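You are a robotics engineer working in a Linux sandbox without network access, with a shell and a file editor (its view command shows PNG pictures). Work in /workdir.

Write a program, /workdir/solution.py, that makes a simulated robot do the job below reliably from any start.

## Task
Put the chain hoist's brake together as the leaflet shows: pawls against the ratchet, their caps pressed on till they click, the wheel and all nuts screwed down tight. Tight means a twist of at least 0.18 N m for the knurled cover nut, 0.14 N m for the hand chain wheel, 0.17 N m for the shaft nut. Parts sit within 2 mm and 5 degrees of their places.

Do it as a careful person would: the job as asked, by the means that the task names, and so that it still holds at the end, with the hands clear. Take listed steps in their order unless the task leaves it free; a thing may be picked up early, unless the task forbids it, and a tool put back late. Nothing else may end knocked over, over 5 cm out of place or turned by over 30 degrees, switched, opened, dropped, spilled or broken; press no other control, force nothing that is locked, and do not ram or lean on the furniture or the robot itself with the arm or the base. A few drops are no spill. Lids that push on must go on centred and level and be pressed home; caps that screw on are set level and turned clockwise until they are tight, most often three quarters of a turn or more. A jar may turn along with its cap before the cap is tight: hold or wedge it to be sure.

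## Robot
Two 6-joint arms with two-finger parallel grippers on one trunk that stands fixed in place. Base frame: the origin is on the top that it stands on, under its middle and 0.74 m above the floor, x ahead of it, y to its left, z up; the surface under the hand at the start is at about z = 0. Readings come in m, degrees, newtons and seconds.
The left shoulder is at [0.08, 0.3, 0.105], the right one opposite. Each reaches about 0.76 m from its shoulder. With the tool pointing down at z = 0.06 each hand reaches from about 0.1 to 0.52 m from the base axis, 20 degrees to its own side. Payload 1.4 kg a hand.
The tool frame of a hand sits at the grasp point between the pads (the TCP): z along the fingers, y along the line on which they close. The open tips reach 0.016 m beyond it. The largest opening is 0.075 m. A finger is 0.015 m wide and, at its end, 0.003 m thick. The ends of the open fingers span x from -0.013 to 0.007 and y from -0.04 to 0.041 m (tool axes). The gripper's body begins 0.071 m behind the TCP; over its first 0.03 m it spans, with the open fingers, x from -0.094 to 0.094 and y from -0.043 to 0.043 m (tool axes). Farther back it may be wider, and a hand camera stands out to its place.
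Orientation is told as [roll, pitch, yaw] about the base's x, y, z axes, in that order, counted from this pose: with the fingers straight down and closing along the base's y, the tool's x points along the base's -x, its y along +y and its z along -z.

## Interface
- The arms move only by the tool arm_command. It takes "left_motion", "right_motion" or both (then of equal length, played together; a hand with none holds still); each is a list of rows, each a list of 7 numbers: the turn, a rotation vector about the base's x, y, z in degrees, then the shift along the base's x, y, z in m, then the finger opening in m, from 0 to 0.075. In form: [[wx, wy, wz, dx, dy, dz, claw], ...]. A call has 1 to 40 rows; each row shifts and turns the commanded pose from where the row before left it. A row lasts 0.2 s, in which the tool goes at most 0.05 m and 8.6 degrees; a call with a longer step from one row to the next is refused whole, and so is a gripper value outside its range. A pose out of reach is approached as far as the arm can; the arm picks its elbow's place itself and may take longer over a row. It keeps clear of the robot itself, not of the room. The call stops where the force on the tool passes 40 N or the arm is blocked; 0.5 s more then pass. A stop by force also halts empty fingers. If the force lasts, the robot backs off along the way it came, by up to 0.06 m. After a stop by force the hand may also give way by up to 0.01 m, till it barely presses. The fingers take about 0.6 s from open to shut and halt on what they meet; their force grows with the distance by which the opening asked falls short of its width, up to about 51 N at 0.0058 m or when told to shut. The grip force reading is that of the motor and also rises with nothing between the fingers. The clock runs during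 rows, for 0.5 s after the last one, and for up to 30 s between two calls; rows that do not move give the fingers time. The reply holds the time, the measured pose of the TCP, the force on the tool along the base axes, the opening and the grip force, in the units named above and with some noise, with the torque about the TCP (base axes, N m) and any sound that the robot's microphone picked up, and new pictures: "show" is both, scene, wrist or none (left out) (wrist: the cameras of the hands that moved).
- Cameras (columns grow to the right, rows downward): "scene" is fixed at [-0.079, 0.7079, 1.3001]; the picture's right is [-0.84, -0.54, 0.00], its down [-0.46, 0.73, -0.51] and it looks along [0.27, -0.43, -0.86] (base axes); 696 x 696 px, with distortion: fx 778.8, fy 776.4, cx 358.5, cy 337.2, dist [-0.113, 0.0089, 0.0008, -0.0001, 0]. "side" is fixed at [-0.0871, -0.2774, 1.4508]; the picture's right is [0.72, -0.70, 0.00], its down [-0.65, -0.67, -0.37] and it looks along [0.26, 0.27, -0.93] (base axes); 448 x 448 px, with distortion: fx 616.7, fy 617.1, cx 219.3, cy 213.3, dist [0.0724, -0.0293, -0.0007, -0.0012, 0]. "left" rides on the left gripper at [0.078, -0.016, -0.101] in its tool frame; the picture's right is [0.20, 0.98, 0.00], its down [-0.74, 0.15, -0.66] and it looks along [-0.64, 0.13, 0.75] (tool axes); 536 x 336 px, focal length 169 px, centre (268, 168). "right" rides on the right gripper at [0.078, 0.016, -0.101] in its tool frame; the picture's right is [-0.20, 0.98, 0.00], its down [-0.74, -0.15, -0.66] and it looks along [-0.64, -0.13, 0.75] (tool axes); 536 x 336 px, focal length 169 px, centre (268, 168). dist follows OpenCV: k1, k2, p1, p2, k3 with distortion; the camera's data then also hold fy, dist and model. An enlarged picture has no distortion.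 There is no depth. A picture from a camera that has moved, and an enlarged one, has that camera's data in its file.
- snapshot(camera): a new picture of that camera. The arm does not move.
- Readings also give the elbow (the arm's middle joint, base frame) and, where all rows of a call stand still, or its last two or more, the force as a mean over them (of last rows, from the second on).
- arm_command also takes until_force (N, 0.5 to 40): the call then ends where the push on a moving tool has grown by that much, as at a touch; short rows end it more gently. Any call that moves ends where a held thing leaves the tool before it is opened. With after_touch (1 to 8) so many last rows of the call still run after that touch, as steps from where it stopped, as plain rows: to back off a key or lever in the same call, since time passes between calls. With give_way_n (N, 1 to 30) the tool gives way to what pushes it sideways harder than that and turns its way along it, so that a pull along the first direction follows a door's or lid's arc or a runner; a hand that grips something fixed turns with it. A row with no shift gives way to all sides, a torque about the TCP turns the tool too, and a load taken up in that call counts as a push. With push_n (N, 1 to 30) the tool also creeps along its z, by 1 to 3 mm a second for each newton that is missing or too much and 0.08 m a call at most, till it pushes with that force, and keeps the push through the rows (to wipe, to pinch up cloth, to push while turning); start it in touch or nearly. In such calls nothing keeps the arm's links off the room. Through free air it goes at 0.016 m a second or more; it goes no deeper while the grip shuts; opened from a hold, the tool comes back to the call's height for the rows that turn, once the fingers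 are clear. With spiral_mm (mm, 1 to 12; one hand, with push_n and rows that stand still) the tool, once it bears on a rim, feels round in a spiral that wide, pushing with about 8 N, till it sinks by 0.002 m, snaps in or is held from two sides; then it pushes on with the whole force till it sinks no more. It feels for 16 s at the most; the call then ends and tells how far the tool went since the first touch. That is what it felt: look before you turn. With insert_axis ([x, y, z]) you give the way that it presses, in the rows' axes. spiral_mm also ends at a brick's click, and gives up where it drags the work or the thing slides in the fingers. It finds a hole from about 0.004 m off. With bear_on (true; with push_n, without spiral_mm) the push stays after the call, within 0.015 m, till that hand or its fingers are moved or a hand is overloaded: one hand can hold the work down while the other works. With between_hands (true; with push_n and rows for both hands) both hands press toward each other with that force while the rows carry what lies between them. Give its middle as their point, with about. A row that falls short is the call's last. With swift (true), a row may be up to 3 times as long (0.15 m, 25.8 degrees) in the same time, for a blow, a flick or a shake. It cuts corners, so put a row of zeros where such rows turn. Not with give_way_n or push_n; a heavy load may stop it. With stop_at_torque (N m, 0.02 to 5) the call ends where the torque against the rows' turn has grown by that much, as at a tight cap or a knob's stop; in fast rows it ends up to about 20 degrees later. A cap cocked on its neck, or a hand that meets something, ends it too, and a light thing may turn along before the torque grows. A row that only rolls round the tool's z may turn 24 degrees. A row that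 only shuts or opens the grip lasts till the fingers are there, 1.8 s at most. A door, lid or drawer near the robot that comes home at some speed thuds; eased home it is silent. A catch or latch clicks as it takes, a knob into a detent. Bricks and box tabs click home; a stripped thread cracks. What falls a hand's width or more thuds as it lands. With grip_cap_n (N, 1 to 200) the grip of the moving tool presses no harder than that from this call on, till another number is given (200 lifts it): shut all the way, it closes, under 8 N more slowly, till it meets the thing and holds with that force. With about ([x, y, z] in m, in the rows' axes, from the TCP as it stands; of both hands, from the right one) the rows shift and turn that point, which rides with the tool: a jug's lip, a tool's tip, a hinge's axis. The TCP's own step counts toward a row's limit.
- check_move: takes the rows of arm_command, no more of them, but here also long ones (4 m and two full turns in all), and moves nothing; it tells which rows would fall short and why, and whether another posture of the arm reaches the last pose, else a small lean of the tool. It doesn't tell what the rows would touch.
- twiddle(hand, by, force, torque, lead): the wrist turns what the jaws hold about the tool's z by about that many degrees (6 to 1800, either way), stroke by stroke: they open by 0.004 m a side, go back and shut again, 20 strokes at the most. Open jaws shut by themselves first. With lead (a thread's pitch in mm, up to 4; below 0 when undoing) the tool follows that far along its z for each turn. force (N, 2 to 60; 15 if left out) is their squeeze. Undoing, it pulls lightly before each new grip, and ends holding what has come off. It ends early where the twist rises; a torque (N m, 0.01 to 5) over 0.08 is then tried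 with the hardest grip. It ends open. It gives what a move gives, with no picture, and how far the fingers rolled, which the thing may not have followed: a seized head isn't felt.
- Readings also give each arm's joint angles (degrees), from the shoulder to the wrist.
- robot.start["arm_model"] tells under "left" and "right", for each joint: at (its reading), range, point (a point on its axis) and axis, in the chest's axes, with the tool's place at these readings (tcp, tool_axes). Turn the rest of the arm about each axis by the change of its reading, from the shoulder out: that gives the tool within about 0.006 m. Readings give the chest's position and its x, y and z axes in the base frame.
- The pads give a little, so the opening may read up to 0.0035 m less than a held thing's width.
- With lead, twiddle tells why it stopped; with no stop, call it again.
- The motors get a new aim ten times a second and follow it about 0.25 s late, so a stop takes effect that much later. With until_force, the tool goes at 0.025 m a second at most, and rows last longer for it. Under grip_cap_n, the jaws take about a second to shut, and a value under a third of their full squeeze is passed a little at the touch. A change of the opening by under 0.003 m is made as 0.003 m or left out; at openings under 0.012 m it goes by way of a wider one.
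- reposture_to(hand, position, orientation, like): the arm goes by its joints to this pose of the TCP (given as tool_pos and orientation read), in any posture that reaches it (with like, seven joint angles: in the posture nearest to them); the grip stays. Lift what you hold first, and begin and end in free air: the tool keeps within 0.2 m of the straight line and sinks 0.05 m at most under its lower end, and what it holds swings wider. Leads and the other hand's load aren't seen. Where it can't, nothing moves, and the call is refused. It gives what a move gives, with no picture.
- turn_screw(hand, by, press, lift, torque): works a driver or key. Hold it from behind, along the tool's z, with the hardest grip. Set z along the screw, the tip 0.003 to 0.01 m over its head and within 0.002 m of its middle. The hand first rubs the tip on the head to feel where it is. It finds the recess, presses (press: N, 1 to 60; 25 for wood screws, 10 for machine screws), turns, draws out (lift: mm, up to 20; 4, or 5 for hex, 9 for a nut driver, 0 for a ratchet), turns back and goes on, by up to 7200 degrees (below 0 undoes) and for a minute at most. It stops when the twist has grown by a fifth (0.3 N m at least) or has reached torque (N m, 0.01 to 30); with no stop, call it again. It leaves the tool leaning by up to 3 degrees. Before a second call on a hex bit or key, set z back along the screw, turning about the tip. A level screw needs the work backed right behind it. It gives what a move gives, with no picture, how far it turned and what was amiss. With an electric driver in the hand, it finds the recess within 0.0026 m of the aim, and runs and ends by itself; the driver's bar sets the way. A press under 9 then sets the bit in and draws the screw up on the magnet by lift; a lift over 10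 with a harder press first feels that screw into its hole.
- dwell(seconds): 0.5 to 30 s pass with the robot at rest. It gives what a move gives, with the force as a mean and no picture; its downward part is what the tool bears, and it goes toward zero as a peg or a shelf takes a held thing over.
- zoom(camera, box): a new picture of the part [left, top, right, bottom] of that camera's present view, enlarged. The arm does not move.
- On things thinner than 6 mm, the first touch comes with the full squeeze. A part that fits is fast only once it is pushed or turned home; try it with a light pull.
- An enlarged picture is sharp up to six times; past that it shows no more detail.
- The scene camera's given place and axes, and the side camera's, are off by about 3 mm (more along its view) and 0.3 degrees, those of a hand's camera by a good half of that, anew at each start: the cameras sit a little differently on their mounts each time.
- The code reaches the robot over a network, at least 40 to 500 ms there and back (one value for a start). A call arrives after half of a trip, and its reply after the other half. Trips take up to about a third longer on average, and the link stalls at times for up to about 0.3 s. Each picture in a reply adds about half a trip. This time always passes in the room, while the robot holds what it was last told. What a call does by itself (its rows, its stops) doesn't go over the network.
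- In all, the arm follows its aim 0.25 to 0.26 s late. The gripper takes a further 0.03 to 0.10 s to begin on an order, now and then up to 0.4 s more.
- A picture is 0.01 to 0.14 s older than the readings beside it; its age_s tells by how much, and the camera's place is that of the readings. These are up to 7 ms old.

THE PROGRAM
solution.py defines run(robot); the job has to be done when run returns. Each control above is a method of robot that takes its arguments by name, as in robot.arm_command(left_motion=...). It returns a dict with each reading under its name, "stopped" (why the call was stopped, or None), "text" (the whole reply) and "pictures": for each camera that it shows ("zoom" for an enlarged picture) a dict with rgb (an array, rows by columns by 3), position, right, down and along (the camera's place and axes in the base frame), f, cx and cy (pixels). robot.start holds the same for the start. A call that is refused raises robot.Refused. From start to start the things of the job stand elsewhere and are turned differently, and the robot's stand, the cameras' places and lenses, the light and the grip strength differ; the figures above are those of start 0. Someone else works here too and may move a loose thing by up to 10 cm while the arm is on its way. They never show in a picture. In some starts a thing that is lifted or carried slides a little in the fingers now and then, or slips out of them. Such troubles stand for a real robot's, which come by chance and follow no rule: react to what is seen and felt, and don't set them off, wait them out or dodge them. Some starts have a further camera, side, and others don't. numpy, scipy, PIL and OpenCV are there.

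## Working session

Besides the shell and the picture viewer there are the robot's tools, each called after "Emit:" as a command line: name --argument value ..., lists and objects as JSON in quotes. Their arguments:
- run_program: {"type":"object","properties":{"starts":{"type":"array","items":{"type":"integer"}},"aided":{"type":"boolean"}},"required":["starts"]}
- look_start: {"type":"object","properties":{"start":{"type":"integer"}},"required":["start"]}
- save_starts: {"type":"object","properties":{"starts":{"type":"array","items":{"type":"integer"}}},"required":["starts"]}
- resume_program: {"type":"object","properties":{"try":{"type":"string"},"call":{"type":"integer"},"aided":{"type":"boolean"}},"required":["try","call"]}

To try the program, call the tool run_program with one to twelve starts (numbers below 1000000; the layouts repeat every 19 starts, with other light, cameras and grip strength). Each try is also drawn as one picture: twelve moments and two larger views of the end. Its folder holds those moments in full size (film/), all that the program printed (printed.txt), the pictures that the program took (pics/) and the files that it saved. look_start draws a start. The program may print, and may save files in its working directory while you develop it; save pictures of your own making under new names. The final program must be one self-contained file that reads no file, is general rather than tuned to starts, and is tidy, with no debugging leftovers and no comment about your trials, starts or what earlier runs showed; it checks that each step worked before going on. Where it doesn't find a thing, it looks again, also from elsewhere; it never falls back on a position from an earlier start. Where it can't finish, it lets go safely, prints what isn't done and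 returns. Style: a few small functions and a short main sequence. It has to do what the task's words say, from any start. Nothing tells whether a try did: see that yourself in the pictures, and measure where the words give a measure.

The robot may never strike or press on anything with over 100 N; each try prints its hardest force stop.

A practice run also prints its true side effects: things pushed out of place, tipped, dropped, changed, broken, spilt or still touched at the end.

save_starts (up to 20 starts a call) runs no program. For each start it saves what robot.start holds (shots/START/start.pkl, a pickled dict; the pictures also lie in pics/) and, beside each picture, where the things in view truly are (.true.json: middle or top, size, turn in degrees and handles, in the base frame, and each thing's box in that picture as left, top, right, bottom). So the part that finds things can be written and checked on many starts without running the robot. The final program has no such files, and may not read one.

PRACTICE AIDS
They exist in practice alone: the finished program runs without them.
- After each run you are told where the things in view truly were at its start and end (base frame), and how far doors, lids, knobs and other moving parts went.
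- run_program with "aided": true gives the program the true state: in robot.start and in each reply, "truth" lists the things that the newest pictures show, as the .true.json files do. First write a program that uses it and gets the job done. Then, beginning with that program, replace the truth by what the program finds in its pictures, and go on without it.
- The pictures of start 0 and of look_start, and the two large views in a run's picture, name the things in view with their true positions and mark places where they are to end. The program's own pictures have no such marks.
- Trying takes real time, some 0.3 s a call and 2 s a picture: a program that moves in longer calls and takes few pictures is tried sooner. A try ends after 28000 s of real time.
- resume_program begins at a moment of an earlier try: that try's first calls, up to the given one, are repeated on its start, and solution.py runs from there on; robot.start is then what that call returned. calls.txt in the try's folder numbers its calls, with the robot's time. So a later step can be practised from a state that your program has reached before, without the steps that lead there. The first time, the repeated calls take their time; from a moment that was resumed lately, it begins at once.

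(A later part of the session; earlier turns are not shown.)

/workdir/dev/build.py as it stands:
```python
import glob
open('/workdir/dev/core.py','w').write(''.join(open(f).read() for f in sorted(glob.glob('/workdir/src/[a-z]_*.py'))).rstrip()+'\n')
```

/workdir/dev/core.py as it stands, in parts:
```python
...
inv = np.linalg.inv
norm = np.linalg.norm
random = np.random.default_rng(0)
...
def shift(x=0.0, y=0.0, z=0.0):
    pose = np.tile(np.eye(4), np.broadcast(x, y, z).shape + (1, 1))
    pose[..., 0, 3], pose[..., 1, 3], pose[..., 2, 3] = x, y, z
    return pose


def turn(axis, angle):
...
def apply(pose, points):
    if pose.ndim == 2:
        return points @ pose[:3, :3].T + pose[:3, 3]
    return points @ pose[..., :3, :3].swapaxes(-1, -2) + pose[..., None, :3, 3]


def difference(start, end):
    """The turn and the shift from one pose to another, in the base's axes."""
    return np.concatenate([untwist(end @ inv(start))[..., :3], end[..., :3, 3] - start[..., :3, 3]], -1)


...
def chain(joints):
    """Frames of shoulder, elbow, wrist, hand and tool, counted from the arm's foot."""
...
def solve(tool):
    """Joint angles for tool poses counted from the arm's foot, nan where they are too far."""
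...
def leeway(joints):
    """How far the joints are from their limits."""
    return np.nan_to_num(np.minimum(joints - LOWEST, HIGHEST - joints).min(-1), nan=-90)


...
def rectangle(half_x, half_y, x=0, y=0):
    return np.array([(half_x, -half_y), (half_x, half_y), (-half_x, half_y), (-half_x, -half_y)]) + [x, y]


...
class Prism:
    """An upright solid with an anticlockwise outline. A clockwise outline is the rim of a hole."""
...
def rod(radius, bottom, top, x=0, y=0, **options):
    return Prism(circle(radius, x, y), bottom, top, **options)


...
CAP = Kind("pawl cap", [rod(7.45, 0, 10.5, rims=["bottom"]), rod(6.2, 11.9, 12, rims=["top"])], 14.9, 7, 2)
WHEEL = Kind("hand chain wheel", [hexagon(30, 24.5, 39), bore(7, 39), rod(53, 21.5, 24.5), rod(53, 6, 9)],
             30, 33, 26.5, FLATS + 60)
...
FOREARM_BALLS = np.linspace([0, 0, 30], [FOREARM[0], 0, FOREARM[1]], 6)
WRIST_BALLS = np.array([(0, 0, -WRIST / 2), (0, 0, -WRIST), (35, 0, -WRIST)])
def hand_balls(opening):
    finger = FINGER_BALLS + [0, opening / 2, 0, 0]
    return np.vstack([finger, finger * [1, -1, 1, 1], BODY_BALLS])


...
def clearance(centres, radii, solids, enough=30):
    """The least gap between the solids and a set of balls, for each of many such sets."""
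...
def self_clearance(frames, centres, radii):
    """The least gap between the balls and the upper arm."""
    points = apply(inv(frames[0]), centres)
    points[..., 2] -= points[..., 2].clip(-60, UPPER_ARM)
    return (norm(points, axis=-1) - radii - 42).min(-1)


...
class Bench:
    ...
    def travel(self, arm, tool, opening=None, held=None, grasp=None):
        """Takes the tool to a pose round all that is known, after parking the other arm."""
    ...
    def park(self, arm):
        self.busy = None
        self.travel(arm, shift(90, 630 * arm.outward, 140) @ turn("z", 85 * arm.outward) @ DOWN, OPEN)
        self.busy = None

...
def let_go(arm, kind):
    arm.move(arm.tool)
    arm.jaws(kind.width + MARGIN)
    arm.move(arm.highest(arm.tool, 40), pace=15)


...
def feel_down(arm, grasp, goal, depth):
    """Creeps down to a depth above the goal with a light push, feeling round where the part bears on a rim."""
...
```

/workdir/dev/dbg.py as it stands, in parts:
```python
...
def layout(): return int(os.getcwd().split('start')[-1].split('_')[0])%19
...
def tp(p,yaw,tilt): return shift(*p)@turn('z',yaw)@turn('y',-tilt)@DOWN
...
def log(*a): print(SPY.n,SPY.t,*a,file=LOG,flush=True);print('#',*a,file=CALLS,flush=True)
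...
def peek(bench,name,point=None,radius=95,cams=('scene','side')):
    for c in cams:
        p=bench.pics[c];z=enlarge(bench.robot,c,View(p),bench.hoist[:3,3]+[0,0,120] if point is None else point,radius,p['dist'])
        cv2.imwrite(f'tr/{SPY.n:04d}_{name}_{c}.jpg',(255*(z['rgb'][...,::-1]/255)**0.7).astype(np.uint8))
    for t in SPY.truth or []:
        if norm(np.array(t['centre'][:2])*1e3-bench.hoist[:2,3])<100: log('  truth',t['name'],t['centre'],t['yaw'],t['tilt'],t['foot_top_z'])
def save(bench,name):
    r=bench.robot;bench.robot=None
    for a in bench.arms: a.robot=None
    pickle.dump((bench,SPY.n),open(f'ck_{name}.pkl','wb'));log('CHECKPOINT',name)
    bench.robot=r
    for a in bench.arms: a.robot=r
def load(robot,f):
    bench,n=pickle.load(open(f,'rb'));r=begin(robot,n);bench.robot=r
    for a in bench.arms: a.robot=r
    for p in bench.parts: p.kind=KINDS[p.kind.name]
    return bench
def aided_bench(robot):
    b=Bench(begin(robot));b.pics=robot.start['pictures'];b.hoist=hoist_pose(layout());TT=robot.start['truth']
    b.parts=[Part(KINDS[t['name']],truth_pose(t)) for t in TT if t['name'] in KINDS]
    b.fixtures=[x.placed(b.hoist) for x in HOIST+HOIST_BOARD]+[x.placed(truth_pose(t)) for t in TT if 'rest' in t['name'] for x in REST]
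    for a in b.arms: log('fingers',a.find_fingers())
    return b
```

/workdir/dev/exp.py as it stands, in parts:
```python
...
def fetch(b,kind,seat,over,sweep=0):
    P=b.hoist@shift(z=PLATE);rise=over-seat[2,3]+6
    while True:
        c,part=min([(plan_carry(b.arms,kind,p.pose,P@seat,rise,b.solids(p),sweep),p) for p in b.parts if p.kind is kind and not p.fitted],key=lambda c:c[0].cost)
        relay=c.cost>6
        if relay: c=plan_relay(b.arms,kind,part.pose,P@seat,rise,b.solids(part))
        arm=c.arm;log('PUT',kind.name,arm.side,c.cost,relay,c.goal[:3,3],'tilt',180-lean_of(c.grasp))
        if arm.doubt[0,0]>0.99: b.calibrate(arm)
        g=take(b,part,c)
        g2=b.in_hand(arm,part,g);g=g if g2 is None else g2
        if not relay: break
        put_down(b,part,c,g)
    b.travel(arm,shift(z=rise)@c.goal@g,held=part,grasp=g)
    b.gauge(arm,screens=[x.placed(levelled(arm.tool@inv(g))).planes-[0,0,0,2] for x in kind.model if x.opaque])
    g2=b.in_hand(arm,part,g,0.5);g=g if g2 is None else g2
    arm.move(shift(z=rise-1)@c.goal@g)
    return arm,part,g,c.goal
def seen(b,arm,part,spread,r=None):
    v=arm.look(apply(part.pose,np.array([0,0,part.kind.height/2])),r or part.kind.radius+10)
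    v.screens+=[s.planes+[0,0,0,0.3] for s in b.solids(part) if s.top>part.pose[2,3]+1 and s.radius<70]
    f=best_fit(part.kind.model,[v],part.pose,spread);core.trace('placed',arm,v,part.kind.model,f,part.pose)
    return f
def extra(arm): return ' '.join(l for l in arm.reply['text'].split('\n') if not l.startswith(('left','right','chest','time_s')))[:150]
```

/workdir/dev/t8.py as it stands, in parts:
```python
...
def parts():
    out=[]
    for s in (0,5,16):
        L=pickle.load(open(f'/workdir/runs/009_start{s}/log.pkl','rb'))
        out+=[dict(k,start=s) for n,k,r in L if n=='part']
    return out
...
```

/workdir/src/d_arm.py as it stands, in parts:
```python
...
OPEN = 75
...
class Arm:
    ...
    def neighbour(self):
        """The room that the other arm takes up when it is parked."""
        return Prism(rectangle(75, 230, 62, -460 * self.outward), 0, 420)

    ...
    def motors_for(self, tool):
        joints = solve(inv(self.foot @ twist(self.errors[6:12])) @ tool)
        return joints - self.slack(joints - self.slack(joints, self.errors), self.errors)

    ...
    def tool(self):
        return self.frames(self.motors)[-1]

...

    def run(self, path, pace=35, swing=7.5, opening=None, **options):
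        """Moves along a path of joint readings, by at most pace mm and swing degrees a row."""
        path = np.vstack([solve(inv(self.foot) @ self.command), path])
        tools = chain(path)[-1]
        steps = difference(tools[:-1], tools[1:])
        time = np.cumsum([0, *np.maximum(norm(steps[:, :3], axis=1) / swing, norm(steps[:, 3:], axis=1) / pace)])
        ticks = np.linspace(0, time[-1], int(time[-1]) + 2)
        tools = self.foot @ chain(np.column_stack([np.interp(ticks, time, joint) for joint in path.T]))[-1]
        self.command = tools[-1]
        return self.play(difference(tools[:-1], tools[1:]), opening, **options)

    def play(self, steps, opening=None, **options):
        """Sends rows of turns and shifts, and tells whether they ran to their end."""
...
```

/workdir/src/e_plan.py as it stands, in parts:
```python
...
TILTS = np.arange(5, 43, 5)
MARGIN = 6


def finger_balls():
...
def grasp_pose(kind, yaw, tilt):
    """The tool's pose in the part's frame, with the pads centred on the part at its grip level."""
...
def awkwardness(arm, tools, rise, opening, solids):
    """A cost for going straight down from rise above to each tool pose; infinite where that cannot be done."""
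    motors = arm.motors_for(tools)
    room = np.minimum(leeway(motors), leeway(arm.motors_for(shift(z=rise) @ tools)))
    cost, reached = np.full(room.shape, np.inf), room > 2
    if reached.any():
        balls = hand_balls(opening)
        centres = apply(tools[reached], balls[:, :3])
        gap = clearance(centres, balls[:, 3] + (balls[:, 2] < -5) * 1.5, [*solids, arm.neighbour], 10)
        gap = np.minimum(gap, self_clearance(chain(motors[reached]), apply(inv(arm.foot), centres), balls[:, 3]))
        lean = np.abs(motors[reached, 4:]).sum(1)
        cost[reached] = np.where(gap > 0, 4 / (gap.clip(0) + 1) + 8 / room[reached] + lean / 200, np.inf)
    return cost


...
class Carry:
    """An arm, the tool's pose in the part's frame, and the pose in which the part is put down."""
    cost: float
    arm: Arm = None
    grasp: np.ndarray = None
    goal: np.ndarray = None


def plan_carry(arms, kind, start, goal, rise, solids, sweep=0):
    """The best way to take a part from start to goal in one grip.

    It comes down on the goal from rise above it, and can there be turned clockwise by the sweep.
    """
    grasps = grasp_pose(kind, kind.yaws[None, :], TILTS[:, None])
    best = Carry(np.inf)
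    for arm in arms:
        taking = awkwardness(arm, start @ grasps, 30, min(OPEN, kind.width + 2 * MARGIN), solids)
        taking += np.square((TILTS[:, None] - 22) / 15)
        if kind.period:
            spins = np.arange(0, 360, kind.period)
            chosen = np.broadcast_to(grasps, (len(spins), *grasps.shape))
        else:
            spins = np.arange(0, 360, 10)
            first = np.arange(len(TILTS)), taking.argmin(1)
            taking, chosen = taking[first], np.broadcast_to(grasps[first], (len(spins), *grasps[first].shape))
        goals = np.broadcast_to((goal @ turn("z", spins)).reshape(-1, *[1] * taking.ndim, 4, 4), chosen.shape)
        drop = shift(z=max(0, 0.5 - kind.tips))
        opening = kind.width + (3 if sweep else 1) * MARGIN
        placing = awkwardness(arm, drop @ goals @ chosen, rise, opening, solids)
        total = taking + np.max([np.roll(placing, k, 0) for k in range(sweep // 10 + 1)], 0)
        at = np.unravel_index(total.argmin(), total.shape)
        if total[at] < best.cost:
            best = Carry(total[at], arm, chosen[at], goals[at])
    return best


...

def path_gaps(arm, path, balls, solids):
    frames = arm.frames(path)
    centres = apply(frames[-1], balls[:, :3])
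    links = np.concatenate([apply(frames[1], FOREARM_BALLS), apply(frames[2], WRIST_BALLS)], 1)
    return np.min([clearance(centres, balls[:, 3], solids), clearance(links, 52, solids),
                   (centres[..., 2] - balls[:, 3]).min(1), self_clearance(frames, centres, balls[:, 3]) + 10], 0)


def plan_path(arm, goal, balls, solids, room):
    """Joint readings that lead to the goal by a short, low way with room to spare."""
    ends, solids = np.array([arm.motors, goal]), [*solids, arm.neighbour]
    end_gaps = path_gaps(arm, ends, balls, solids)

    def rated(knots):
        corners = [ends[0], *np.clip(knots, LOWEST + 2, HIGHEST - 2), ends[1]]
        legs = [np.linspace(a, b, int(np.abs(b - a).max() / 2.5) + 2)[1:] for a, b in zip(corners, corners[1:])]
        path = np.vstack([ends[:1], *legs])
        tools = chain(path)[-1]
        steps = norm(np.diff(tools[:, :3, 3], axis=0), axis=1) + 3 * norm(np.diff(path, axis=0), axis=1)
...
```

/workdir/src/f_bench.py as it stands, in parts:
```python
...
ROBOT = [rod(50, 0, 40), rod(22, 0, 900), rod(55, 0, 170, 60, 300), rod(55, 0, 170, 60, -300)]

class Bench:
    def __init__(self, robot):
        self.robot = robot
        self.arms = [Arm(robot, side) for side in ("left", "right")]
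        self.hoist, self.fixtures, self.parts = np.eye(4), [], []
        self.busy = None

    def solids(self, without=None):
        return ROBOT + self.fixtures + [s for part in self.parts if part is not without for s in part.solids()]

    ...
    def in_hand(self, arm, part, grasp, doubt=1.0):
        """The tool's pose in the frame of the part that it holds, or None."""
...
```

Emit:
resume_program --try "012_start0" --call 141 --aided true

```text
start 0: the program crashed; ended at 343 s after 124 calls; force stops 0; side effects: none; picture: runs/017_start0/film.png
truly, at the start (base frame, m): brake hub middle [0.356, 0.449, 0.03], turned -123.0 degrees; friction disc middle [0.433, 0.403, 0.023], turned -123.0 degrees; friction disc middle [0.387, 0.331, 0.023], turned -123.0 degrees; bronze bush middle [0.313, 0.382, 0.024], turned -123.0 degrees; ratchet ring middle [0.338, 0.256, 0.024], turned -123.0 degrees; check washer middle [0.272, 0.32, 0.023], turned -123.0 degrees; pawl middle [0.218, -0.125, 0.004], turned -79.0 degrees; pawl middle [0.311, -0.098, 0.004], turned -75.0 degrees; wheel guard middle [0.45, -0.26, 0.009], turned 173.0 degrees; pawl cap middle [0.317, -0.181, 0.006], turned -78.0 degrees; knurled cover nut middle [0.382, -0.164, 0.007], turned -86.0 degrees; pawl cap middle [0.127, -0.219, 0.006], turned 119.0 degrees; knurled cover nut middle [0.279, -0.396, 0.007], turned 31.0 degrees; hand chain wheel middle [0.499, -0.104, 0.02], turned -2.0 degrees; shaft nut middle [0.1, -0.002, 0.006], turned -113.0 degrees; brake parts rest middle [0.348, 0.354, 0.011], turned -123.0 degrees
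truly, at the end (base frame, m): brake hub middle [0.36, 0.05, 0.094], turned 166.0 degrees; friction disc middle [0.36, 0.049, 0.093], turned 176.0 degrees; friction disc middle [0.36, 0.05, 0.102], turned -175.0 degrees; ratchet ring middle [0.361, 0.05, 0.097], turned -180.0 degrees; check washer middle [0.272, 0.32, 0.023], turned -123.0 degrees; pawl middle [0.398, 0.057, 0.097], turned 93.0 degrees; pawl middle [0.322, 0.043, 0.097], turned -88.0 degrees; wheel guard middle [0.45, -0.26, 0.009], turned 173.0 degrees; pawl cap middle [0.313, 0.05, 0.109], turned -70.0 degrees; knurled cover nut middle [0.382, -0.164, 0.007], turned -86.0 degrees; pawl cap middle [0.127, -0.219, 0.006], turned 119.0 degrees; knurled cover nut middle [0.279, -0.396, 0.007], turned 31.0 degrees; hand chain wheel middle [0.499, -0.104, 0.02], turned -2.0 degrees; shaft nut middle [0.1, -0.002, 0.006], turned -113.0 degrees; brake parts rest middle [0.348, 0.354, 0.011], turned -123.0 degrees; chalk flask middle [0.1, -0.98, 0.051], turned -90.0 degrees
Traceback (most recent call last):
  File "solution.py", line 19, in run
    arm,part,g,goal=fetch(b,CAP,seat,24)
                    ~~~~~^^^^^^^^^^^^^^^
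  File "/workdir/dev/exp.py", line 8, in fetch
    arm=c.arm;log('PUT',kind.name,arm.side,c.cost,relay,c.goal[:3,3],'tilt',180-lean_of(c.grasp))
                                  ^^^^^^^^
AttributeError: 'NoneType' object has no attribute 'side'
```

```bash
cd /workdir/runs/017_start0; grep -v "truth \(brake hub\|friction\|bronze\|ratchet\)" dev.txt | grep -v "held left\|sight\|gauge" | cut -c1-250
```

```text
141 0 PUT pawl left 2.372402660838825 False [313.  50.  93.] tilt 25.0
141 0 path 25 top 207 pitch 155
152 159.7 grip left w 15.4 [302.08 -92.24  18.55]
154 160.9 path 21 top 207 pitch 160
159 166.1 feel [-1.48 -2.08 15.8 ] 4 [-0.8, -1.7, 4.3]
161 169.8 feel [-0.23 -1.11  8.1 ] 3 [-0.9, -0.7, 2.2]
162 171.0 feel [ 1.04 -0.1   3.9 ] 3 [-2.2, 0.9, -0.5]
163 172.1 feel [-0.04  0.33  0.3 ] 3 [0.8, -0.7, 1.5]
164 172.1   truth pawl [0.321, 0.042, 0.097] -96.0 1 [0.093, 0.102]
165 173.7 turned [-0.39 -0.19 -0.69  1.1  -0.12 -0.29]
166 173.7   truth pawl [0.322, 0.043, 0.097] -88.0 1 [0.093, 0.101]
172 179.1 placed left 0.53 [-0.18  0.33  2.04  0.62  0.02  0.52] [313.06  49.38  93.52]
173 179.1   truth pawl [0.322, 0.043, 0.097] -88.0 7 [0.09, 0.103]
173 179.1 PUT pawl right 4.665835809708536 True [179.4 -14.7   0. ] tilt 19.99999999999997
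173 179.1 path 52 top 270 pitch 180
174 186.9 path 54 top 232 pitch 179
176 192.3 path 24 top 229 pitch 165
178 194.9 path 40 top 216 pitch 164
180 198.5 path 30 top 211 pitch 179
191 208.7 grip right w 16.5 [ 207.2  -120.81   18.68]
193 209.9 held right 0.75 [ 0.4  -0.12  0.49 -0.11  0.18  0.53] [ 208.1  -121.84   30.14]
193 209.9 path 38 top 54 pitch 179
198 219.4 PUT pawl left 2.546164017279052 False [407.  50.  93.] tilt 19.99999999999997
198 219.4 path 67 top 145 pitch 193
199 225.4 path 63 top 178 pitch 189
210 239.3 grip left w 16.5 [182.19  -9.18  18.48]
212 240.5 path 29 top 237 pitch 164
217 246.4 feel [ 1.23  0.1  16.84] 4 [0.7, -0.2, -0.3]
218 247.6 feel [-0.62  0.71 11.75] 4 [5.1, -2.0, 1.5]
219 248.8 feel [ 0.37 -0.12  8.43] 4 [5.1, -2.1, 4.7]
221 257.7 feel [-1.52  1.37 -0.18] 3 [0.1, 0.1, 1.6]
222 257.7   truth pawl [0.399, 0.058, 0.097] 86.0 0 [0.093, 0.101]
222 257.7   truth pawl [0.322, 0.043, 0.097] -88.0 7 [0.09, 0.103]
223 259.2 turned [ 0.03  0.22 -0.32 -1.24  0.99 -0.44]
224 259.2   truth pawl [0.399, 0.056, 0.097] 93.0 1 [0.093, 0.101]
224 259.2   truth pawl [0.322, 0.043, 0.097] -88.0 7 [0.09, 0.103]
230 264.4 placed left 0.53 [-0.07 -0.18  0.22 -0.29 -0.22  0.29] [407.23  49.72  93.29]
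231 264.4   truth pawl [0.398, 0.057, 0.097] 93.0 7 [0.09, 0.103]
231 264.4   truth pawl [0.322, 0.043, 0.097] -88.0 7 [0.09, 0.103]
231 264.4 CHECKPOINT pawls
231 264.4 PUT pawl cap left 1.6552210417527071 False [313.  50. 101.] tilt 25.0
231 264.4 path 20 top 234 pitch 156
241 274.7 grip left w 13.6 [ 313.52 -179.04   19.77]
243 275.8 path 25 top 175 pitch 155
248 281.5 feel [-1.51  0.29 11.2 ] 4 [0.8, -1.8, 0.5]
249 282.5 feel [-0.72 -0.01  8.87] 4 [1.8, -3.8, 2.2]
250 283.5 feel [-0.15  1.45  7.11] 4 [-0.5, -1.1, 1.4]
252 284.3   truth pawl [0.398, 0.057, 0.097] 93.0 7 [0.09, 0.103]
252 284.3   truth pawl [0.322, 0.043, 0.097] -88.0 7 [0.09, 0.103]
252 284.3   truth pawl cap [0.314, 0.051, 0.115] -70.0 1 [0.109, 0.121]
253 287.4 press 10 [ 1.23 -0.78  0.12] the left tool went since the first touch: [-0.001, -0.0009, -0.0063] stopped in row 3 (left hand): it sank and bears again, or is held from two sides;
254 287.4   truth pawl [0.398, 0.057, 0.097] 93.0 7 [0.09, 0.103]
254 287.4   truth pawl [0.322, 0.043, 0.097] -88.0 5 [0.091, 0.103]
254 287.4   truth pawl cap [0.313, 0.05, 0.109] -70.0 1 [0.103, 0.115]
255 304.9 press 18 [ 1.68 -1.26 -0.79] the left tool went since the first touch: [0.0001, -0.0001, 0.0]
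256 304.9   truth pawl [0.398, 0.057, 0.097] 93.0 7 [0.09, 0.103]
256 304.9   truth pawl [0.322, 0.043, 0.097] -88.0 5 [0.091, 0.103]
256 304.9   truth pawl cap [0.313, 0.05, 0.108] -69.0 1 [0.102, 0.115]
257 321.9 press 26 [ 1.95 -1.43 -1.08] the left tool went since the first touch: [0.0, -0.0001, -0.0001]
258 321.9   truth pawl [0.398, 0.057, 0.097] 93.0 7 [0.09, 0.103]
258 321.9   truth pawl [0.322, 0.043, 0.097] -88.0 5 [0.091, 0.103]
258 321.9   truth pawl cap [0.313, 0.05, 0.108] -70.0 1 [0.102, 0.114]
259 338.9 press 34 [ 1.94 -1.51 -0.87] the left tool went since the first touch: [0.0, -0.0001, 0.0]
260 338.9   truth pawl [0.398, 0.057, 0.097] 93.0 7 [0.09, 0.103]
260 338.9   truth pawl [0.322, 0.043, 0.097] -88.0 5 [0.091, 0.103]
260 338.9   truth pawl cap [0.313, 0.05, 0.108] -69.0 0 [0.102, 0.114]
264 342.5 placed left 0.68 [-0.02  0.17 -0.12  0.16 -0.64  0.85] [312.45  49.63 101.85]
265 342.5   truth pawl [0.398, 0.057, 0.097] 93.0 7 [0.09, 0.103]
265 342.5   truth pawl [0.322, 0.043, 0.097] -88.0 5 [0.091, 0.103]
265 342.5   truth pawl cap [0.313, 0.05, 0.109] -70.0 0 [0.103, 0.115]
```

```bash
cd /workdir; cat > solution.py <<'E'
import sys; sys.path.insert(0,'/workdir/dev')
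from exp import *
def run(robot):
    b=aided_bench(robot);L,R=b.arms
    b.park(L);b.park(R);b.parts=[]
    def chk(arm,T,n=6):
        st=difference(arm.command,T)/n
        r=robot.check_move(**{arm.side+'_motion':[[*st[:3],*st[3:]/1000,0.03]]*n})
        return r
    out=[]
    rng=np.random.default_rng(layout())
    for arm,home in ((L,tp([200,-60,120],-70,25)),(R,tp([250,-150,120],40,20))):
        b.travel(arm,home,30)
        k=0
        while k<260:
            if arm is L: p=[rng.uniform(-20,200),rng.uniform(-260,60),18]
            else: p=[rng.uniform(-40,220),rng.uniform(-420,40),18]
            T=tp(p,rng.uniform(-180,180),rng.uniform(0,42))
            q=solve(inv(arm.foot)@T)
            if leeway(q)<2: continue
            balls=hand_balls(30);c=apply(T,balls[:,:3])
            g=min(clearance(c,balls[:,3],[rod(22,0,900),rod(45,0,170,60,300),rod(45,0,170,60,-300)],80),self_clearance(chain(q),apply(inv(arm.foot),c),balls[:,3])+10)
            if g>50 or g<-15: continue
            k+=1
            r=chk(arm,T);out.append((arm.side,T,q,g,r['text']))
            if k<4: log(arm.side,g,r.keys(),r['text'])
    pickle.dump(out,open('chk.pkl','wb'))
E
```

```text
(no output)
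```

Emit:
run_program --starts '[0]' --aided true

```text
start 0: the program ran to its end; ended at 60 s after 527 calls; force stops 0; side effects: none; picture: runs/018_start0/film.png
truly, at the start (base frame, m): brake hub middle [0.356, 0.449, 0.03], turned -123.0 degrees; friction disc middle [0.433, 0.403, 0.023], turned -123.0 degrees; friction disc middle [0.387, 0.331, 0.023], turned -123.0 degrees; bronze bush middle [0.313, 0.382, 0.024], turned -123.0 degrees; ratchet ring middle [0.338, 0.256, 0.024], turned -123.0 degrees; check washer middle [0.272, 0.32, 0.023], turned -123.0 degrees; pawl middle [0.218, -0.125, 0.004], turned -79.0 degrees; pawl middle [0.311, -0.098, 0.004], turned -75.0 degrees; wheel guard middle [0.45, -0.26, 0.009], turned 173.0 degrees; pawl cap middle [0.317, -0.181, 0.006], turned -78.0 degrees; knurled cover nut middle [0.382, -0.164, 0.007], turned -86.0 degrees; pawl cap middle [0.127, -0.219, 0.006], turned 119.0 degrees; knurled cover nut middle [0.279, -0.396, 0.007], turned 31.0 degrees; hand chain wheel middle [0.499, -0.104, 0.02], turned -2.0 degrees; shaft nut middle [0.1, -0.002, 0.006], turned -113.0 degrees; brake parts rest middle [0.348, 0.354, 0.011], turned -123.0 degrees
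truly, at the end (base frame, m): brake hub middle [0.356, 0.449, 0.03], turned -123.0 degrees; friction disc middle [0.433, 0.403, 0.023], turned -123.0 degrees; friction disc middle [0.387, 0.331, 0.023], turned -123.0 degrees; bronze bush middle [0.313, 0.382, 0.024], turned -123.0 degrees; ratchet ring middle [0.338, 0.256, 0.024], turned -123.0 degrees; check washer middle [0.272, 0.32, 0.023], turned -123.0 degrees; pawl middle [0.218, -0.125, 0.004], turned -79.0 degrees; pawl middle [0.311, -0.098, 0.004], turned -75.0 degrees; wheel guard middle [0.45, -0.26, 0.009], turned 173.0 degrees; pawl cap middle [0.317, -0.181, 0.006], turned -78.0 degrees; knurled cover nut middle [0.382, -0.164, 0.007], turned -86.0 degrees; pawl cap middle [0.127, -0.219, 0.006], turned 119.0 degrees; knurled cover nut middle [0.279, -0.396, 0.007], turned 31.0 degrees; hand chain wheel middle [0.499, -0.104, 0.02], turned -2.0 degrees; shaft nut middle [0.1, -0.002, 0.006], turned -113.0 degrees; brake parts rest middle [0.348, 0.354, 0.011], turned -123.0 degrees
```

```bash
cd /workdir/runs/018_start0; cut -c1-500 dev.txt | tail -20; python3 - <<'E'
import pickle,re,collections
o=pickle.load(open('chk.pkl','rb'))
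c=collections.Counter(re.sub(r'[-\d.]+','#',x[4])[:260] for x in o)
for k,v in c.most_common(12): print(v,k)
E
```

```text
1 0 fingers True
2 0 fingers True
2 0 path 36 top 144 pitch 180
3 4.0 path 36 top 144 pitch 180
4 7.6 path 63 top 215 pitch 183
5 13.9 left 15.4493695406305 dict_keys(['stopped', 'text', 'left hand would fall short', 'truth', 'pictures']) left hand would fall short: row 6 (row 6: the arm would meet the robot's body; short by 0.016 m and 9.0 degrees; no clear posture reaches the last pose from here; it does with the tool turned by [-26.0, 15.0, 0.0] degrees about the base axes)
5 13.9 left -7.041526374019391 dict_keys(['stopped', 'text', 'left hand would fall short', 'truth', 'pictures']) left hand would fall short: row 6 (row 6: the arm would meet the robot's body; short by 0.015 m and 2.0 degrees; no clear posture reaches the last pose from here)
5 13.9 left 10.473875990808192 dict_keys(['stopped', 'text', 'left hand would fall short', 'truth', 'pictures']) left hand would fall short: row 6 (row 6: the arm would meet the robot's body; short by 0.004 m and 1.0 degrees; no clear posture reaches the last pose from here; it does with the tool turned by [2.0, 15.0, -1.0] degrees about the base axes)
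5 13.9 path 63 top 158 pitch 183
6 37.5 path 52 top 149 pitch 179
7 41.9 right 1.2959265013780374 dict_keys(['stopped', 'text', 'right hand would fall short', 'truth', 'pictures']) right hand would fall short: row 6 (row 6: the arm would meet the robot's body; short by 0.045 m and 5.0 degrees; no clear posture reaches the last pose from here)
7 41.9 right 44.375997902953415 dict_keys(['stopped', 'text', 'every row is in reach', 'truth', 'pictures']) every row is in reach
7 41.9 right 15.878821680376529 dict_keys(['stopped', 'text', 'every row is in reach', 'truth', 'pictures']) every row is in reach
272 every row is in reach
49 left hand would fall short: row # (row #: the arm would meet the robot's body; short by # m and # degrees; no clear posture reaches the last pose from here; it does with the tool turned by [#, #, #] degrees about the base axes)
40 right hand would fall short: row # (row #: the arm would meet the robot's body; short by # m and # degrees; no clear posture reaches the last pose from here; it does with the tool turned by [#, #, #] degrees about the base axes)
22 left hand would fall short: row # (row #: the arm would meet the robot's body; short by # m and # degrees; no clear posture reaches the last pose from here)
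13 left hand would fall short: row #, # (row #: the arm would meet the robot's body; short by # m and # degrees; no clear posture reaches the last pose from here)
12 right hand would fall short: row # (row #: the arm would meet the robot's body; short by # m and # degrees; no clear posture reaches the last pose from here)
12 right hand would fall short: row #, #, #, # (row #: the arm would meet the robot's body; short by # m and # degrees; no clear posture reaches the last pose from here; it does with the tool turned by [#, #, #] degrees about the base axes)
10 left hand would fall short: row #, # (row #: the arm would meet the robot's body; short by # m and # degrees; no clear posture reaches the last pose from here; it does with the tool turned by [#, #, #] degrees about the base axes)
10 right hand would fall short: row #, #, #, # (row #: the arm would meet the robot's body; short by # m and # degrees; another posture of the arm reaches the last pose)
9 right hand would fall short: row #, # (row #: the arm would meet the robot's body; short by # m and # degrees; no clear posture reaches the last pose from here)
7 left hand would fall short: row #, #, # (row #: the arm would meet the robot's body; short by # m and # degrees; another posture of the arm reaches the last pose)
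7 right hand would fall short: row #, # (row #: the arm would meet the robot's body; short by # m and # degrees; no clear posture reaches the last pose from here; it does with the tool turned by [#, #, #] degrees about the base axes)
```

```bash
cd /workdir/dev; cat > t12.py <<'E'
from dbg import *
import re
o=pickle.load(open('../runs/018_start0/chk.pkl','rb'))
rows=[]
balls=hand_balls(30)
for side,T,q,g,text in o:
    s=1 if side=='left' else -1
    bad=('no clear posture' in text)
    unclear=(not bad) and 'every row' not in text and '6 (' in text
    c=apply(T,balls[:,:3]);foot=shift(60,300*s)
    def d(x,y,top): return clearance(c,balls[:,3],[rod(0.01,0,top,x,y)],200)
    fr=chain(q)
    links=apply(foot,np.concatenate([apply(fr[1],FOREARM_BALLS),apply(fr[2],WRIST_BALLS)]))
    rows.append((s,bad,unclear,d(0,0,900),d(60,300*s,150),d(60,-300*s,150),self_clearance(fr,apply(inv(foot),c),balls[:,3]),norm(links[:,:2],axis=1).min(),*T[:2,3],q[0],q[2],q[3],q[4]))
R=np.array(rows,float)
print('s bad unclear pole ownbase otherbase self linkpole x y swing bend')
ok=(R[:,1]==0)&(R[:,2]==0)
for name,j in (('pole',3),('own',4),('other',5),('self',6),('linkpole',7)):
    print(name,'smallest ok',np.sort(R[ok,j])[:8])
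m=np.min(R[ok][:,3:8],0)
bad=R[R[:,1]==1]
unex=bad[(bad[:,3:8]>m+3).all(1)]
print(len(bad),len(unex));print(unex[np.argsort(-unex[:,3])][:45].round(0))
E
OMP_NUM_THREADS=1 python3 t12.py
```

```text
s bad unclear pole ownbase otherbase self linkpole x y swing bend
pole smallest ok [12.49 15.99 17.42 18.2  20.44 20.45 24.68 24.71]
own smallest ok [35.47 35.73 36.17 39.98 51.42 57.73 59.06 59.28]
other smallest ok [39.35 56.69 59.92 60.41 62.24 64.35 65.43 66.01]
self smallest ok [-24.12 -23.85 -18.77 -18.32 -17.89 -17.06 -16.68 -15.81]
linkpole smallest ok [18.59 22.63 24.16 27.61 27.87 32.39 32.45 33.01]
202 140
[[  -1.    1.    0.  200.   51.  200.   -2.  295.  203. -329.   -6.  145.   51.    2.]
 [  -1.    1.    0.  200.   52.  200.   -8.  295.  220. -363.  -21.  140.   47.    1.]
 [  -1.    1.    0.  200.   48.  200.   -7.  306.  210. -283.    9.  146.   48.    4.]
 [  -1.    1.    0.  200.   63.  200.  -21.  201.  126. -391.  -53.  153.   61.   14.]
 [  -1.    1.    0.  200.   77.  200.   -3.  252.    1. -418. -130.  152.   58.   25.]
 [  -1.    1.    0.  200.   61.  200.  -21.  214.  170. -361.  -46.  153.   63.   -2.]
 [  -1.    1.    0.  200.   48.  200.   -5.  265.  186. -363.  -24.  149.   49.    6.]
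 [  -1.    1.    0.  200.   65.  200.  -19.  186.   88. -408.  -70.  152.   62.   11.]
 [  -1.    1.    0.  200.   69.  200.  -13.  231.   21. -411. -120.  152.   63.   -8.]
 [  -1.    1.    0.  200.   76.  200.    3.  249.  -14. -403. -123.  149.   64.  -16.]
 [  -1.    1.    0.  200.   65.  200.  -19.  248.   -8. -389. -130.  152.   63.   16.]
 [  -1.    1.    0.  200.   64.  200.  -19.  246.   20. -413. -128.  153.   63.   -2.]
 [  -1.    1.    0.  200.   88.  200.    6.  219.  199. -369.  -51.  154.   50.   37.]
 [   1.    1.    0.  200.  200.   61.  215.  131.  128. -240.  -76.   61.   45.  -34.]
 [  -1.    1.    0.  200.   45.  200.   -3.  216.  116. -414.  -69.  150.   52.   -5.]
 [  -1.    1.    0.  200.   66.  200.  -15.  198.  135. -395.  -63.  152.   63.   -7.]
 [  -1.    1.    0.  200.   47.  200.  -17.  293.  219. -264.   28.  160.   39.  -24.]
 [  -1.    1.    0.  200.   41.  200.  -16.  259.  176. -201.   44.  142.   50.    1.]
 [   1.    1.    0.  178.  200.   57.  203.  123.  102. -201.  -78.   63.   58.  -37.]
 [   1.    1.    0.  176.  200.   49.  197.  114.  101. -199.  -79.   58.   63.  -31.]
 [   1.    1.    0.  170.  200.   43.  180.   44.    1. -221.  -93.   30.   79.  -25.]
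 [   1.    1.    0.  168.  200.   70.  178.   89.  117. -189.  -84.   43.   80.   18.]
 [   1.    1.    0.  156.  200.   55.  181.   63.   50. -199.  -89.   43.   77.  -20.]
 [   1.    1.    0.  152.  200.   60.  183.   73.  120. -174.  -88.   51.   75.   -1.]
 [   1.    1.    0.  149.  200.   50.  115.   94.  128. -174.  -84.   35.   80.   -2.]
 [  -1.    1.    0.  141.   70.  200.  -13.  155.   15. -192.  104.  152.   62.   -9.]
 [   1.    1.    0.  140.  200.   55.  230.  107.  118. -222.  -81.   86.   21.  -14.]
 [   1.    1.    0.  139.  200.   46.  193.   28.   35. -198.  -98.   55.   67.   30.]
 [   1.    1.    0.  138.  200.   76.  203.   99.   96. -159.  -82.   74.   57.  -22.]
 [   1.    1.    0.  129.  200.   83.  195.   51.  110. -175.  -92.   64.   66.   38.]
 [  -1.    1.    0.  129.   53.  200.  -12.  183.  139. -133.   65.  144.   41.    2.]
 [  -1.    1.    0.  127.   84.  200.    8.  142.   34. -171.  113.  150.   57.    5.]
 [   1.    1.    0.  126.  200.   80.  186.   47.   52. -173.  -94.   57.   74.   22.]
 [   1.    1.    0.  125.  200.   75.  180.   57.   10. -175.  -91.   51.   79.  -29.]
 [   1.    1.    0.  124.  200.   83.  212.   95.   64. -160.  -83.   82.   48.  -30.]
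 [  -1.    1.    0.  123.   89.  200.   12.  145.  107. -157.   87.  150.   58.    1.]
 [   1.    1.    0.  122.  200.   91.  184.   87.  114. -167.  -85.   59.   75.  -10.]
 [  -1.    1.    0.  121.   95.  200.   23.  143.   55. -160.   81.  147.   54.   -3.]
 [  -1.    1.    0.  119.   66.  200.  -17.  261.  126. -204.   43.  152.   63.   -6.]
 [   1.    1.    0.  118.  200.   91.  179.   26.    4. -165.  -99.   54.   80.   20.]
 [   1.    1.    0.  118.  200.   88.  187.   78.   19. -165.  -87.   61.   72.  -37.]
 [  -1.    1.    0.  116.   80.  200.    7.  145.  117. -184.   92.  150.   66.  -35.]
 [   1.    1.    0.  116.  200.   84.  173.   85.   65. -167.  -85.   49.   85.  -26.]
 [   1.    1.    0.  111.  200.   89.  184.   74.   75. -164.  -88.   59.   75.  -15.]
 [  -1.    1.    0.  109.   85.  200.   10.  130.   25. -172.   96.  149.   55.   -6.]]
```

```bash
cd /workdir; python3 - <<'E'
s=open('src/e_plan.py').read()
i=s.index('def plan_carry');j=s.index('def path_gaps')
s=s[:i]+'''def carries(arms, kind, start, goal, rise, solids, sweep=0):
    """The ways to take a part from start to goal in one grip, best first.

    The part comes down on the goal from rise above it, and can there be turned clockwise by the sweep.
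    """
    grasps = grasp_pose(kind, kind.yaws[None, :], TILTS[:, None])
    goals = goal @ turn("z", np.arange(0, 360, kind.period or 10))
    ends = shift(z=max(0, 0.5 - kind.tips)) @ goals[:, None, None] @ (grasps if kind.period else grasps[:, :1])
    found = []
    for arm in arms:
        placing = awkwardness(arm, ends, rise, kind.width + (3 if sweep else 1) * MARGIN, solids)
        placing = np.max([np.roll(placing, k, 0) for k in range(sweep // 10 + 1)], 0)
        costs = awkwardness(arm, start @ grasps, 30, min(OPEN, kind.width + 2 * MARGIN), solids)
        costs += placing.min(0) + np.square((TILTS[:, None] - 22) / 15)
        for tilt, yaw in np.argwhere(np.isfinite(costs)):
            like = yaw if kind.period else 0
            end = goals[placing[:, tilt, like].argmin()] @ turn("z", kind.yaws[like] - kind.yaws[yaw])
            found.append(Carry(costs[tilt, yaw], arm, grasps[tilt, yaw], end))
    return sorted(found, key=lambda carry: carry.cost)


def relays(arms, kind, start, goal, rise, solids, sweep):
    """Carries to free places on the table from which the goal is easy to reach, best first."""
    spots = shift(*random.uniform((200, -420), (480, 420), (600, 2)).T) @ turn("z", random.uniform(0, 360, 600))
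    rim = np.vstack([np.insert(solid.rim[::4], 2, 0, 1) for solid in kind.model])
    found = []
    for spot in spots[clearance(apply(spots, rim), 0, solids, 40) > 35][:80]:
        for onward in carries(arms, kind, spot, goal, rise, solids, sweep)[:1]:
            for carry in carries(arms, kind, start, spot, 30, solids):
                carry.cost += onward.cost + norm(spot[:3, 3] - start[:3, 3]) / 300
                found.append(carry)
    return sorted(found, key=lambda carry: carry.cost)


def first_allowed(options, start):
    """The first carry whose grasp the robot finds clear of itself, or None."""
    refused = []
    for carry in options:
        if not any(carry.arm is other.arm and np.allclose(carry.grasp, other.grasp) for other in refused):
            if carry.arm.is_allowed(start @ carry.grasp):
                return carry
            refused.append(carry)
    return None


'''+s[j:]
s=s.replace('''    arm: Arm = None
    grasp: np.ndarray = None
    goal: np.ndarray = None
''','''    arm: Arm
    grasp: np.ndarray
    goal: np.ndarray
''')
s=s.replace('''        gap = np.minimum(gap, self_clearance(chain(motors[reached]), apply(inv(arm.foot), centres), balls[:, 3]))
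        lean = np.abs(motors[reached, 4:]).sum(1)
        cost[reached] = np.where(gap > 0, 4 / (gap.clip(0) + 1) + 8 / room[reached] + lean / 200, np.inf)
''','''        body = np.minimum(clearance(centres, balls[:, 3], ROBOT, 50),
                          self_clearance(chain(motors[reached]), apply(inv(arm.foot), centres), balls[:, 3]) + 15)
        strain = 8 / room[reached] + np.abs(motors[reached, 4:]).sum(1) / 200 + (50 - body).clip(0) / 20
        cost[reached] = np.where(np.minimum(gap, body) > 0, 4 / (gap.clip(0) + 1) + strain, np.inf)
''')
s=s.replace("MARGIN = 6\n","MARGIN = 6\nROBOT = [rod(48, 0, 40), rod(22, 0, 900), rod(48, 0, 160, 60, 300), rod(48, 0, 160, 60, -300)]\n")
s=s.replace("np.array([arm.motors, goal]), [*solids, arm.neighbour]","np.array([arm.motors, goal]), [*solids, arm.neighbour]")
open('src/e_plan.py','w').write(s)
s=open('src/f_bench.py').read()
i=s.index('ROBOT = ');j=s.index('class Bench')
s=s[:i]+s[j:]
open('src/f_bench.py','w').write(s)
s=open('src/d_arm.py').read()
s=s.replace("Prism(rectangle(75, 230, 62, -460 * self.outward), 0, 420)","Prism(rectangle(55, 190, 65, -500 * self.outward), 0, 420)")
s=s.replace('''    def run(self, path''','''    def is_allowed(self, pose):
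        step = difference(self.command, self.foot @ chain(self.motors_for(pose))[-1]) / 6
        reply = self.robot.check_move(**{self.side + "_motion": [[*step[:3], *step[3:] / 1000, 0.03]] * 6})
        return "no clear posture" not in reply["text"]

    def run(self, path''')
open('src/d_arm.py','w').write(s)
s=open('dev/exp.py').read()
i=s.index('        c,part=min');j=s.index("        arm=c.arm")
s=s[:i]+'''        opts=[(carries(b.arms,kind,p.pose,P@seat,rise,b.solids(p),sweep),p) for p in b.parts if p.kind is kind and not p.fitted]
        cs,part=min(opts,key=lambda o:o[0][0].cost if o[0] else 1e9)
        c=first_allowed([c for c in cs if c.cost<9],part.pose)
        relay=c is None
        if relay: c=first_allowed(relays(b.arms,kind,part.pose,P@seat,rise,b.solids(part),sweep),part.pose)
'''+s[j:]
open('dev/exp.py','w').write(s)
E
python3 dev/build.py; grep -n CHECKPOINT runs/017_start0/dev.txt
cat > solution.py <<'E'
import sys; sys.path.insert(0,'/workdir/dev')
from exp import *
def run(robot):
    b=load(robot,'/workdir/runs/017_start0/ck_pawls.pkl');arm=b.arms[0]
    for seat in (shift(-47,0,16),shift(47,0,16)):
        arm,part,g,goal=fetch(b,CAP,seat,24)
        h=feel_down(arm,g,goal,2)
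        b.in_hand(arm,part,g);peek(b,'held',cams=[])
        for F in (10,15,20,25,30):
            arm.play(np.zeros((6,6)),push_n=F,insert_axis=[0,0,-1]);log('press',F,(inv(goal)@arm.tool@inv(g))[:3,3],arm.reply['left_contact_force'],extra(arm));b.in_hand(arm,part,g);peek(b,'held',cams=[])
            if 'click' in arm.reply['text']: break
        arm.command=shift(z=-3)@arm.reading
        let_go(arm,CAP);part.pose=goal;part.fitted=True
        seen(b,arm,part,[.5,.5,4,.5,.5,1.5])
        peek(b,'after',cams=['side'])
    save(b,'caps')
    arm,part,g,goal=fetch(b,WHEEL,shift(z=18),72,120)
    h=feel_down(arm,g,goal,12)
    b.in_hand(arm,part,g);peek(b,'held',cams=['side'])
    save(b,'wheel');pickle.dump((g,goal,b.parts.index(part),arm.side),open('hold.pkl','wb'))
E
```

```text
85:231 264.4 CHECKPOINT pawls
```

Emit:
resume_program --try "017_start0" --call 231 --aided true

```text
start 0: the program crashed; ended at 574 s after 360 calls; force stops 0; side effects: none; picture: runs/019_start0/film.png
truly, at the start (base frame, m): brake hub middle [0.356, 0.449, 0.03], turned -123.0 degrees; friction disc middle [0.433, 0.403, 0.023], turned -123.0 degrees; friction disc middle [0.387, 0.331, 0.023], turned -123.0 degrees; bronze bush middle [0.313, 0.382, 0.024], turned -123.0 degrees; ratchet ring middle [0.338, 0.256, 0.024], turned -123.0 degrees; check washer middle [0.272, 0.32, 0.023], turned -123.0 degrees; pawl middle [0.218, -0.125, 0.004], turned -79.0 degrees; pawl middle [0.311, -0.098, 0.004], turned -75.0 degrees; wheel guard middle [0.45, -0.26, 0.009], turned 173.0 degrees; pawl cap middle [0.317, -0.181, 0.006], turned -78.0 degrees; knurled cover nut middle [0.382, -0.164, 0.007], turned -86.0 degrees; pawl cap middle [0.127, -0.219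, 0.006], turned 119.0 degrees; knurled cover nut middle [0.279, -0.396, 0.007], turned 31.0 degrees; hand chain wheel middle [0.499, -0.104, 0.02], turned -2.0 degrees; shaft nut middle [0.1, -0.002, 0.006], turned -113.0 degrees; brake parts rest middle [0.348, 0.354, 0.011], turned -123.0 degrees
truly, at the end (base frame, m): brake hub middle [0.36, 0.05, 0.094], turned 167.0 degrees; friction disc middle [0.36, 0.049, 0.093], turned 177.0 degrees; friction disc middle [0.36, 0.05, 0.102], turned -174.0 degrees; ratchet ring middle [0.361, 0.05, 0.097], turned -179.0 degrees; check washer middle [0.272, 0.32, 0.023], turned -123.0 degrees; pawl middle [0.398, 0.057, 0.097], turned 93.0 degrees; pawl middle [0.322, 0.044, 0.097], turned -86.0 degrees; wheel guard middle [0.45, -0.26, 0.009], turned 173.0 degrees; pawl cap middle [0.313, 0.05, 0.107], turned -69.0 degrees; knurled cover nut middle [0.382, -0.164, 0.007], turned -86.0 degrees; pawl cap middle [0.127, -0.219, 0.006], turned 119.0 degrees; knurled cover nut middle [0.279, -0.396, 0.007], turned 31.0 degrees; hand chain wheel middle [0.256, -0.164, 0.02], turned -12.0 degrees; shaft nut middle [0.1, -0.002, 0.006], turned -113.0 degrees; brake parts rest middle [0.348, 0.354, 0.011], turned -123.0 degrees
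Traceback (most recent call last):
  File "solution.py", line 17, in run
    arm,part,g,goal=fetch(b,WHEEL,shift(z=18),72,120)
                    ~~~~~^^^^^^^^^^^^^^^^^^^^^^^^^^^^
  File "/workdir/dev/exp.py", line 15, in fetch
    put_down(b,part,c,g)
    ~~~~~~~~^^^^^^^^^^^^
  File "/workdir/dev/core.py", line 973, in put_down
    bench.travel(arm, arm.highest(carry.goal @ grasp, 30), held=part, grasp=grasp)
    ~~~~~~~~~~~~^^^^^^^^^^^^^^^^^^^^^^^^^^^^^^^^^^^^^^^^^^^^^^^^^^^^^^^^^^^^^^^^^^
  File "/workdir/dev/core.py", line 877, in travel
    raise Trouble(f"the {arm.side} arm was stopped on its way: {arm.reply['stopped']}")
core.Trouble: the right arm was stopped on its way: stopped in row 4 (right hand): the held thing left the tool; the commanded pose is now the measured one
```

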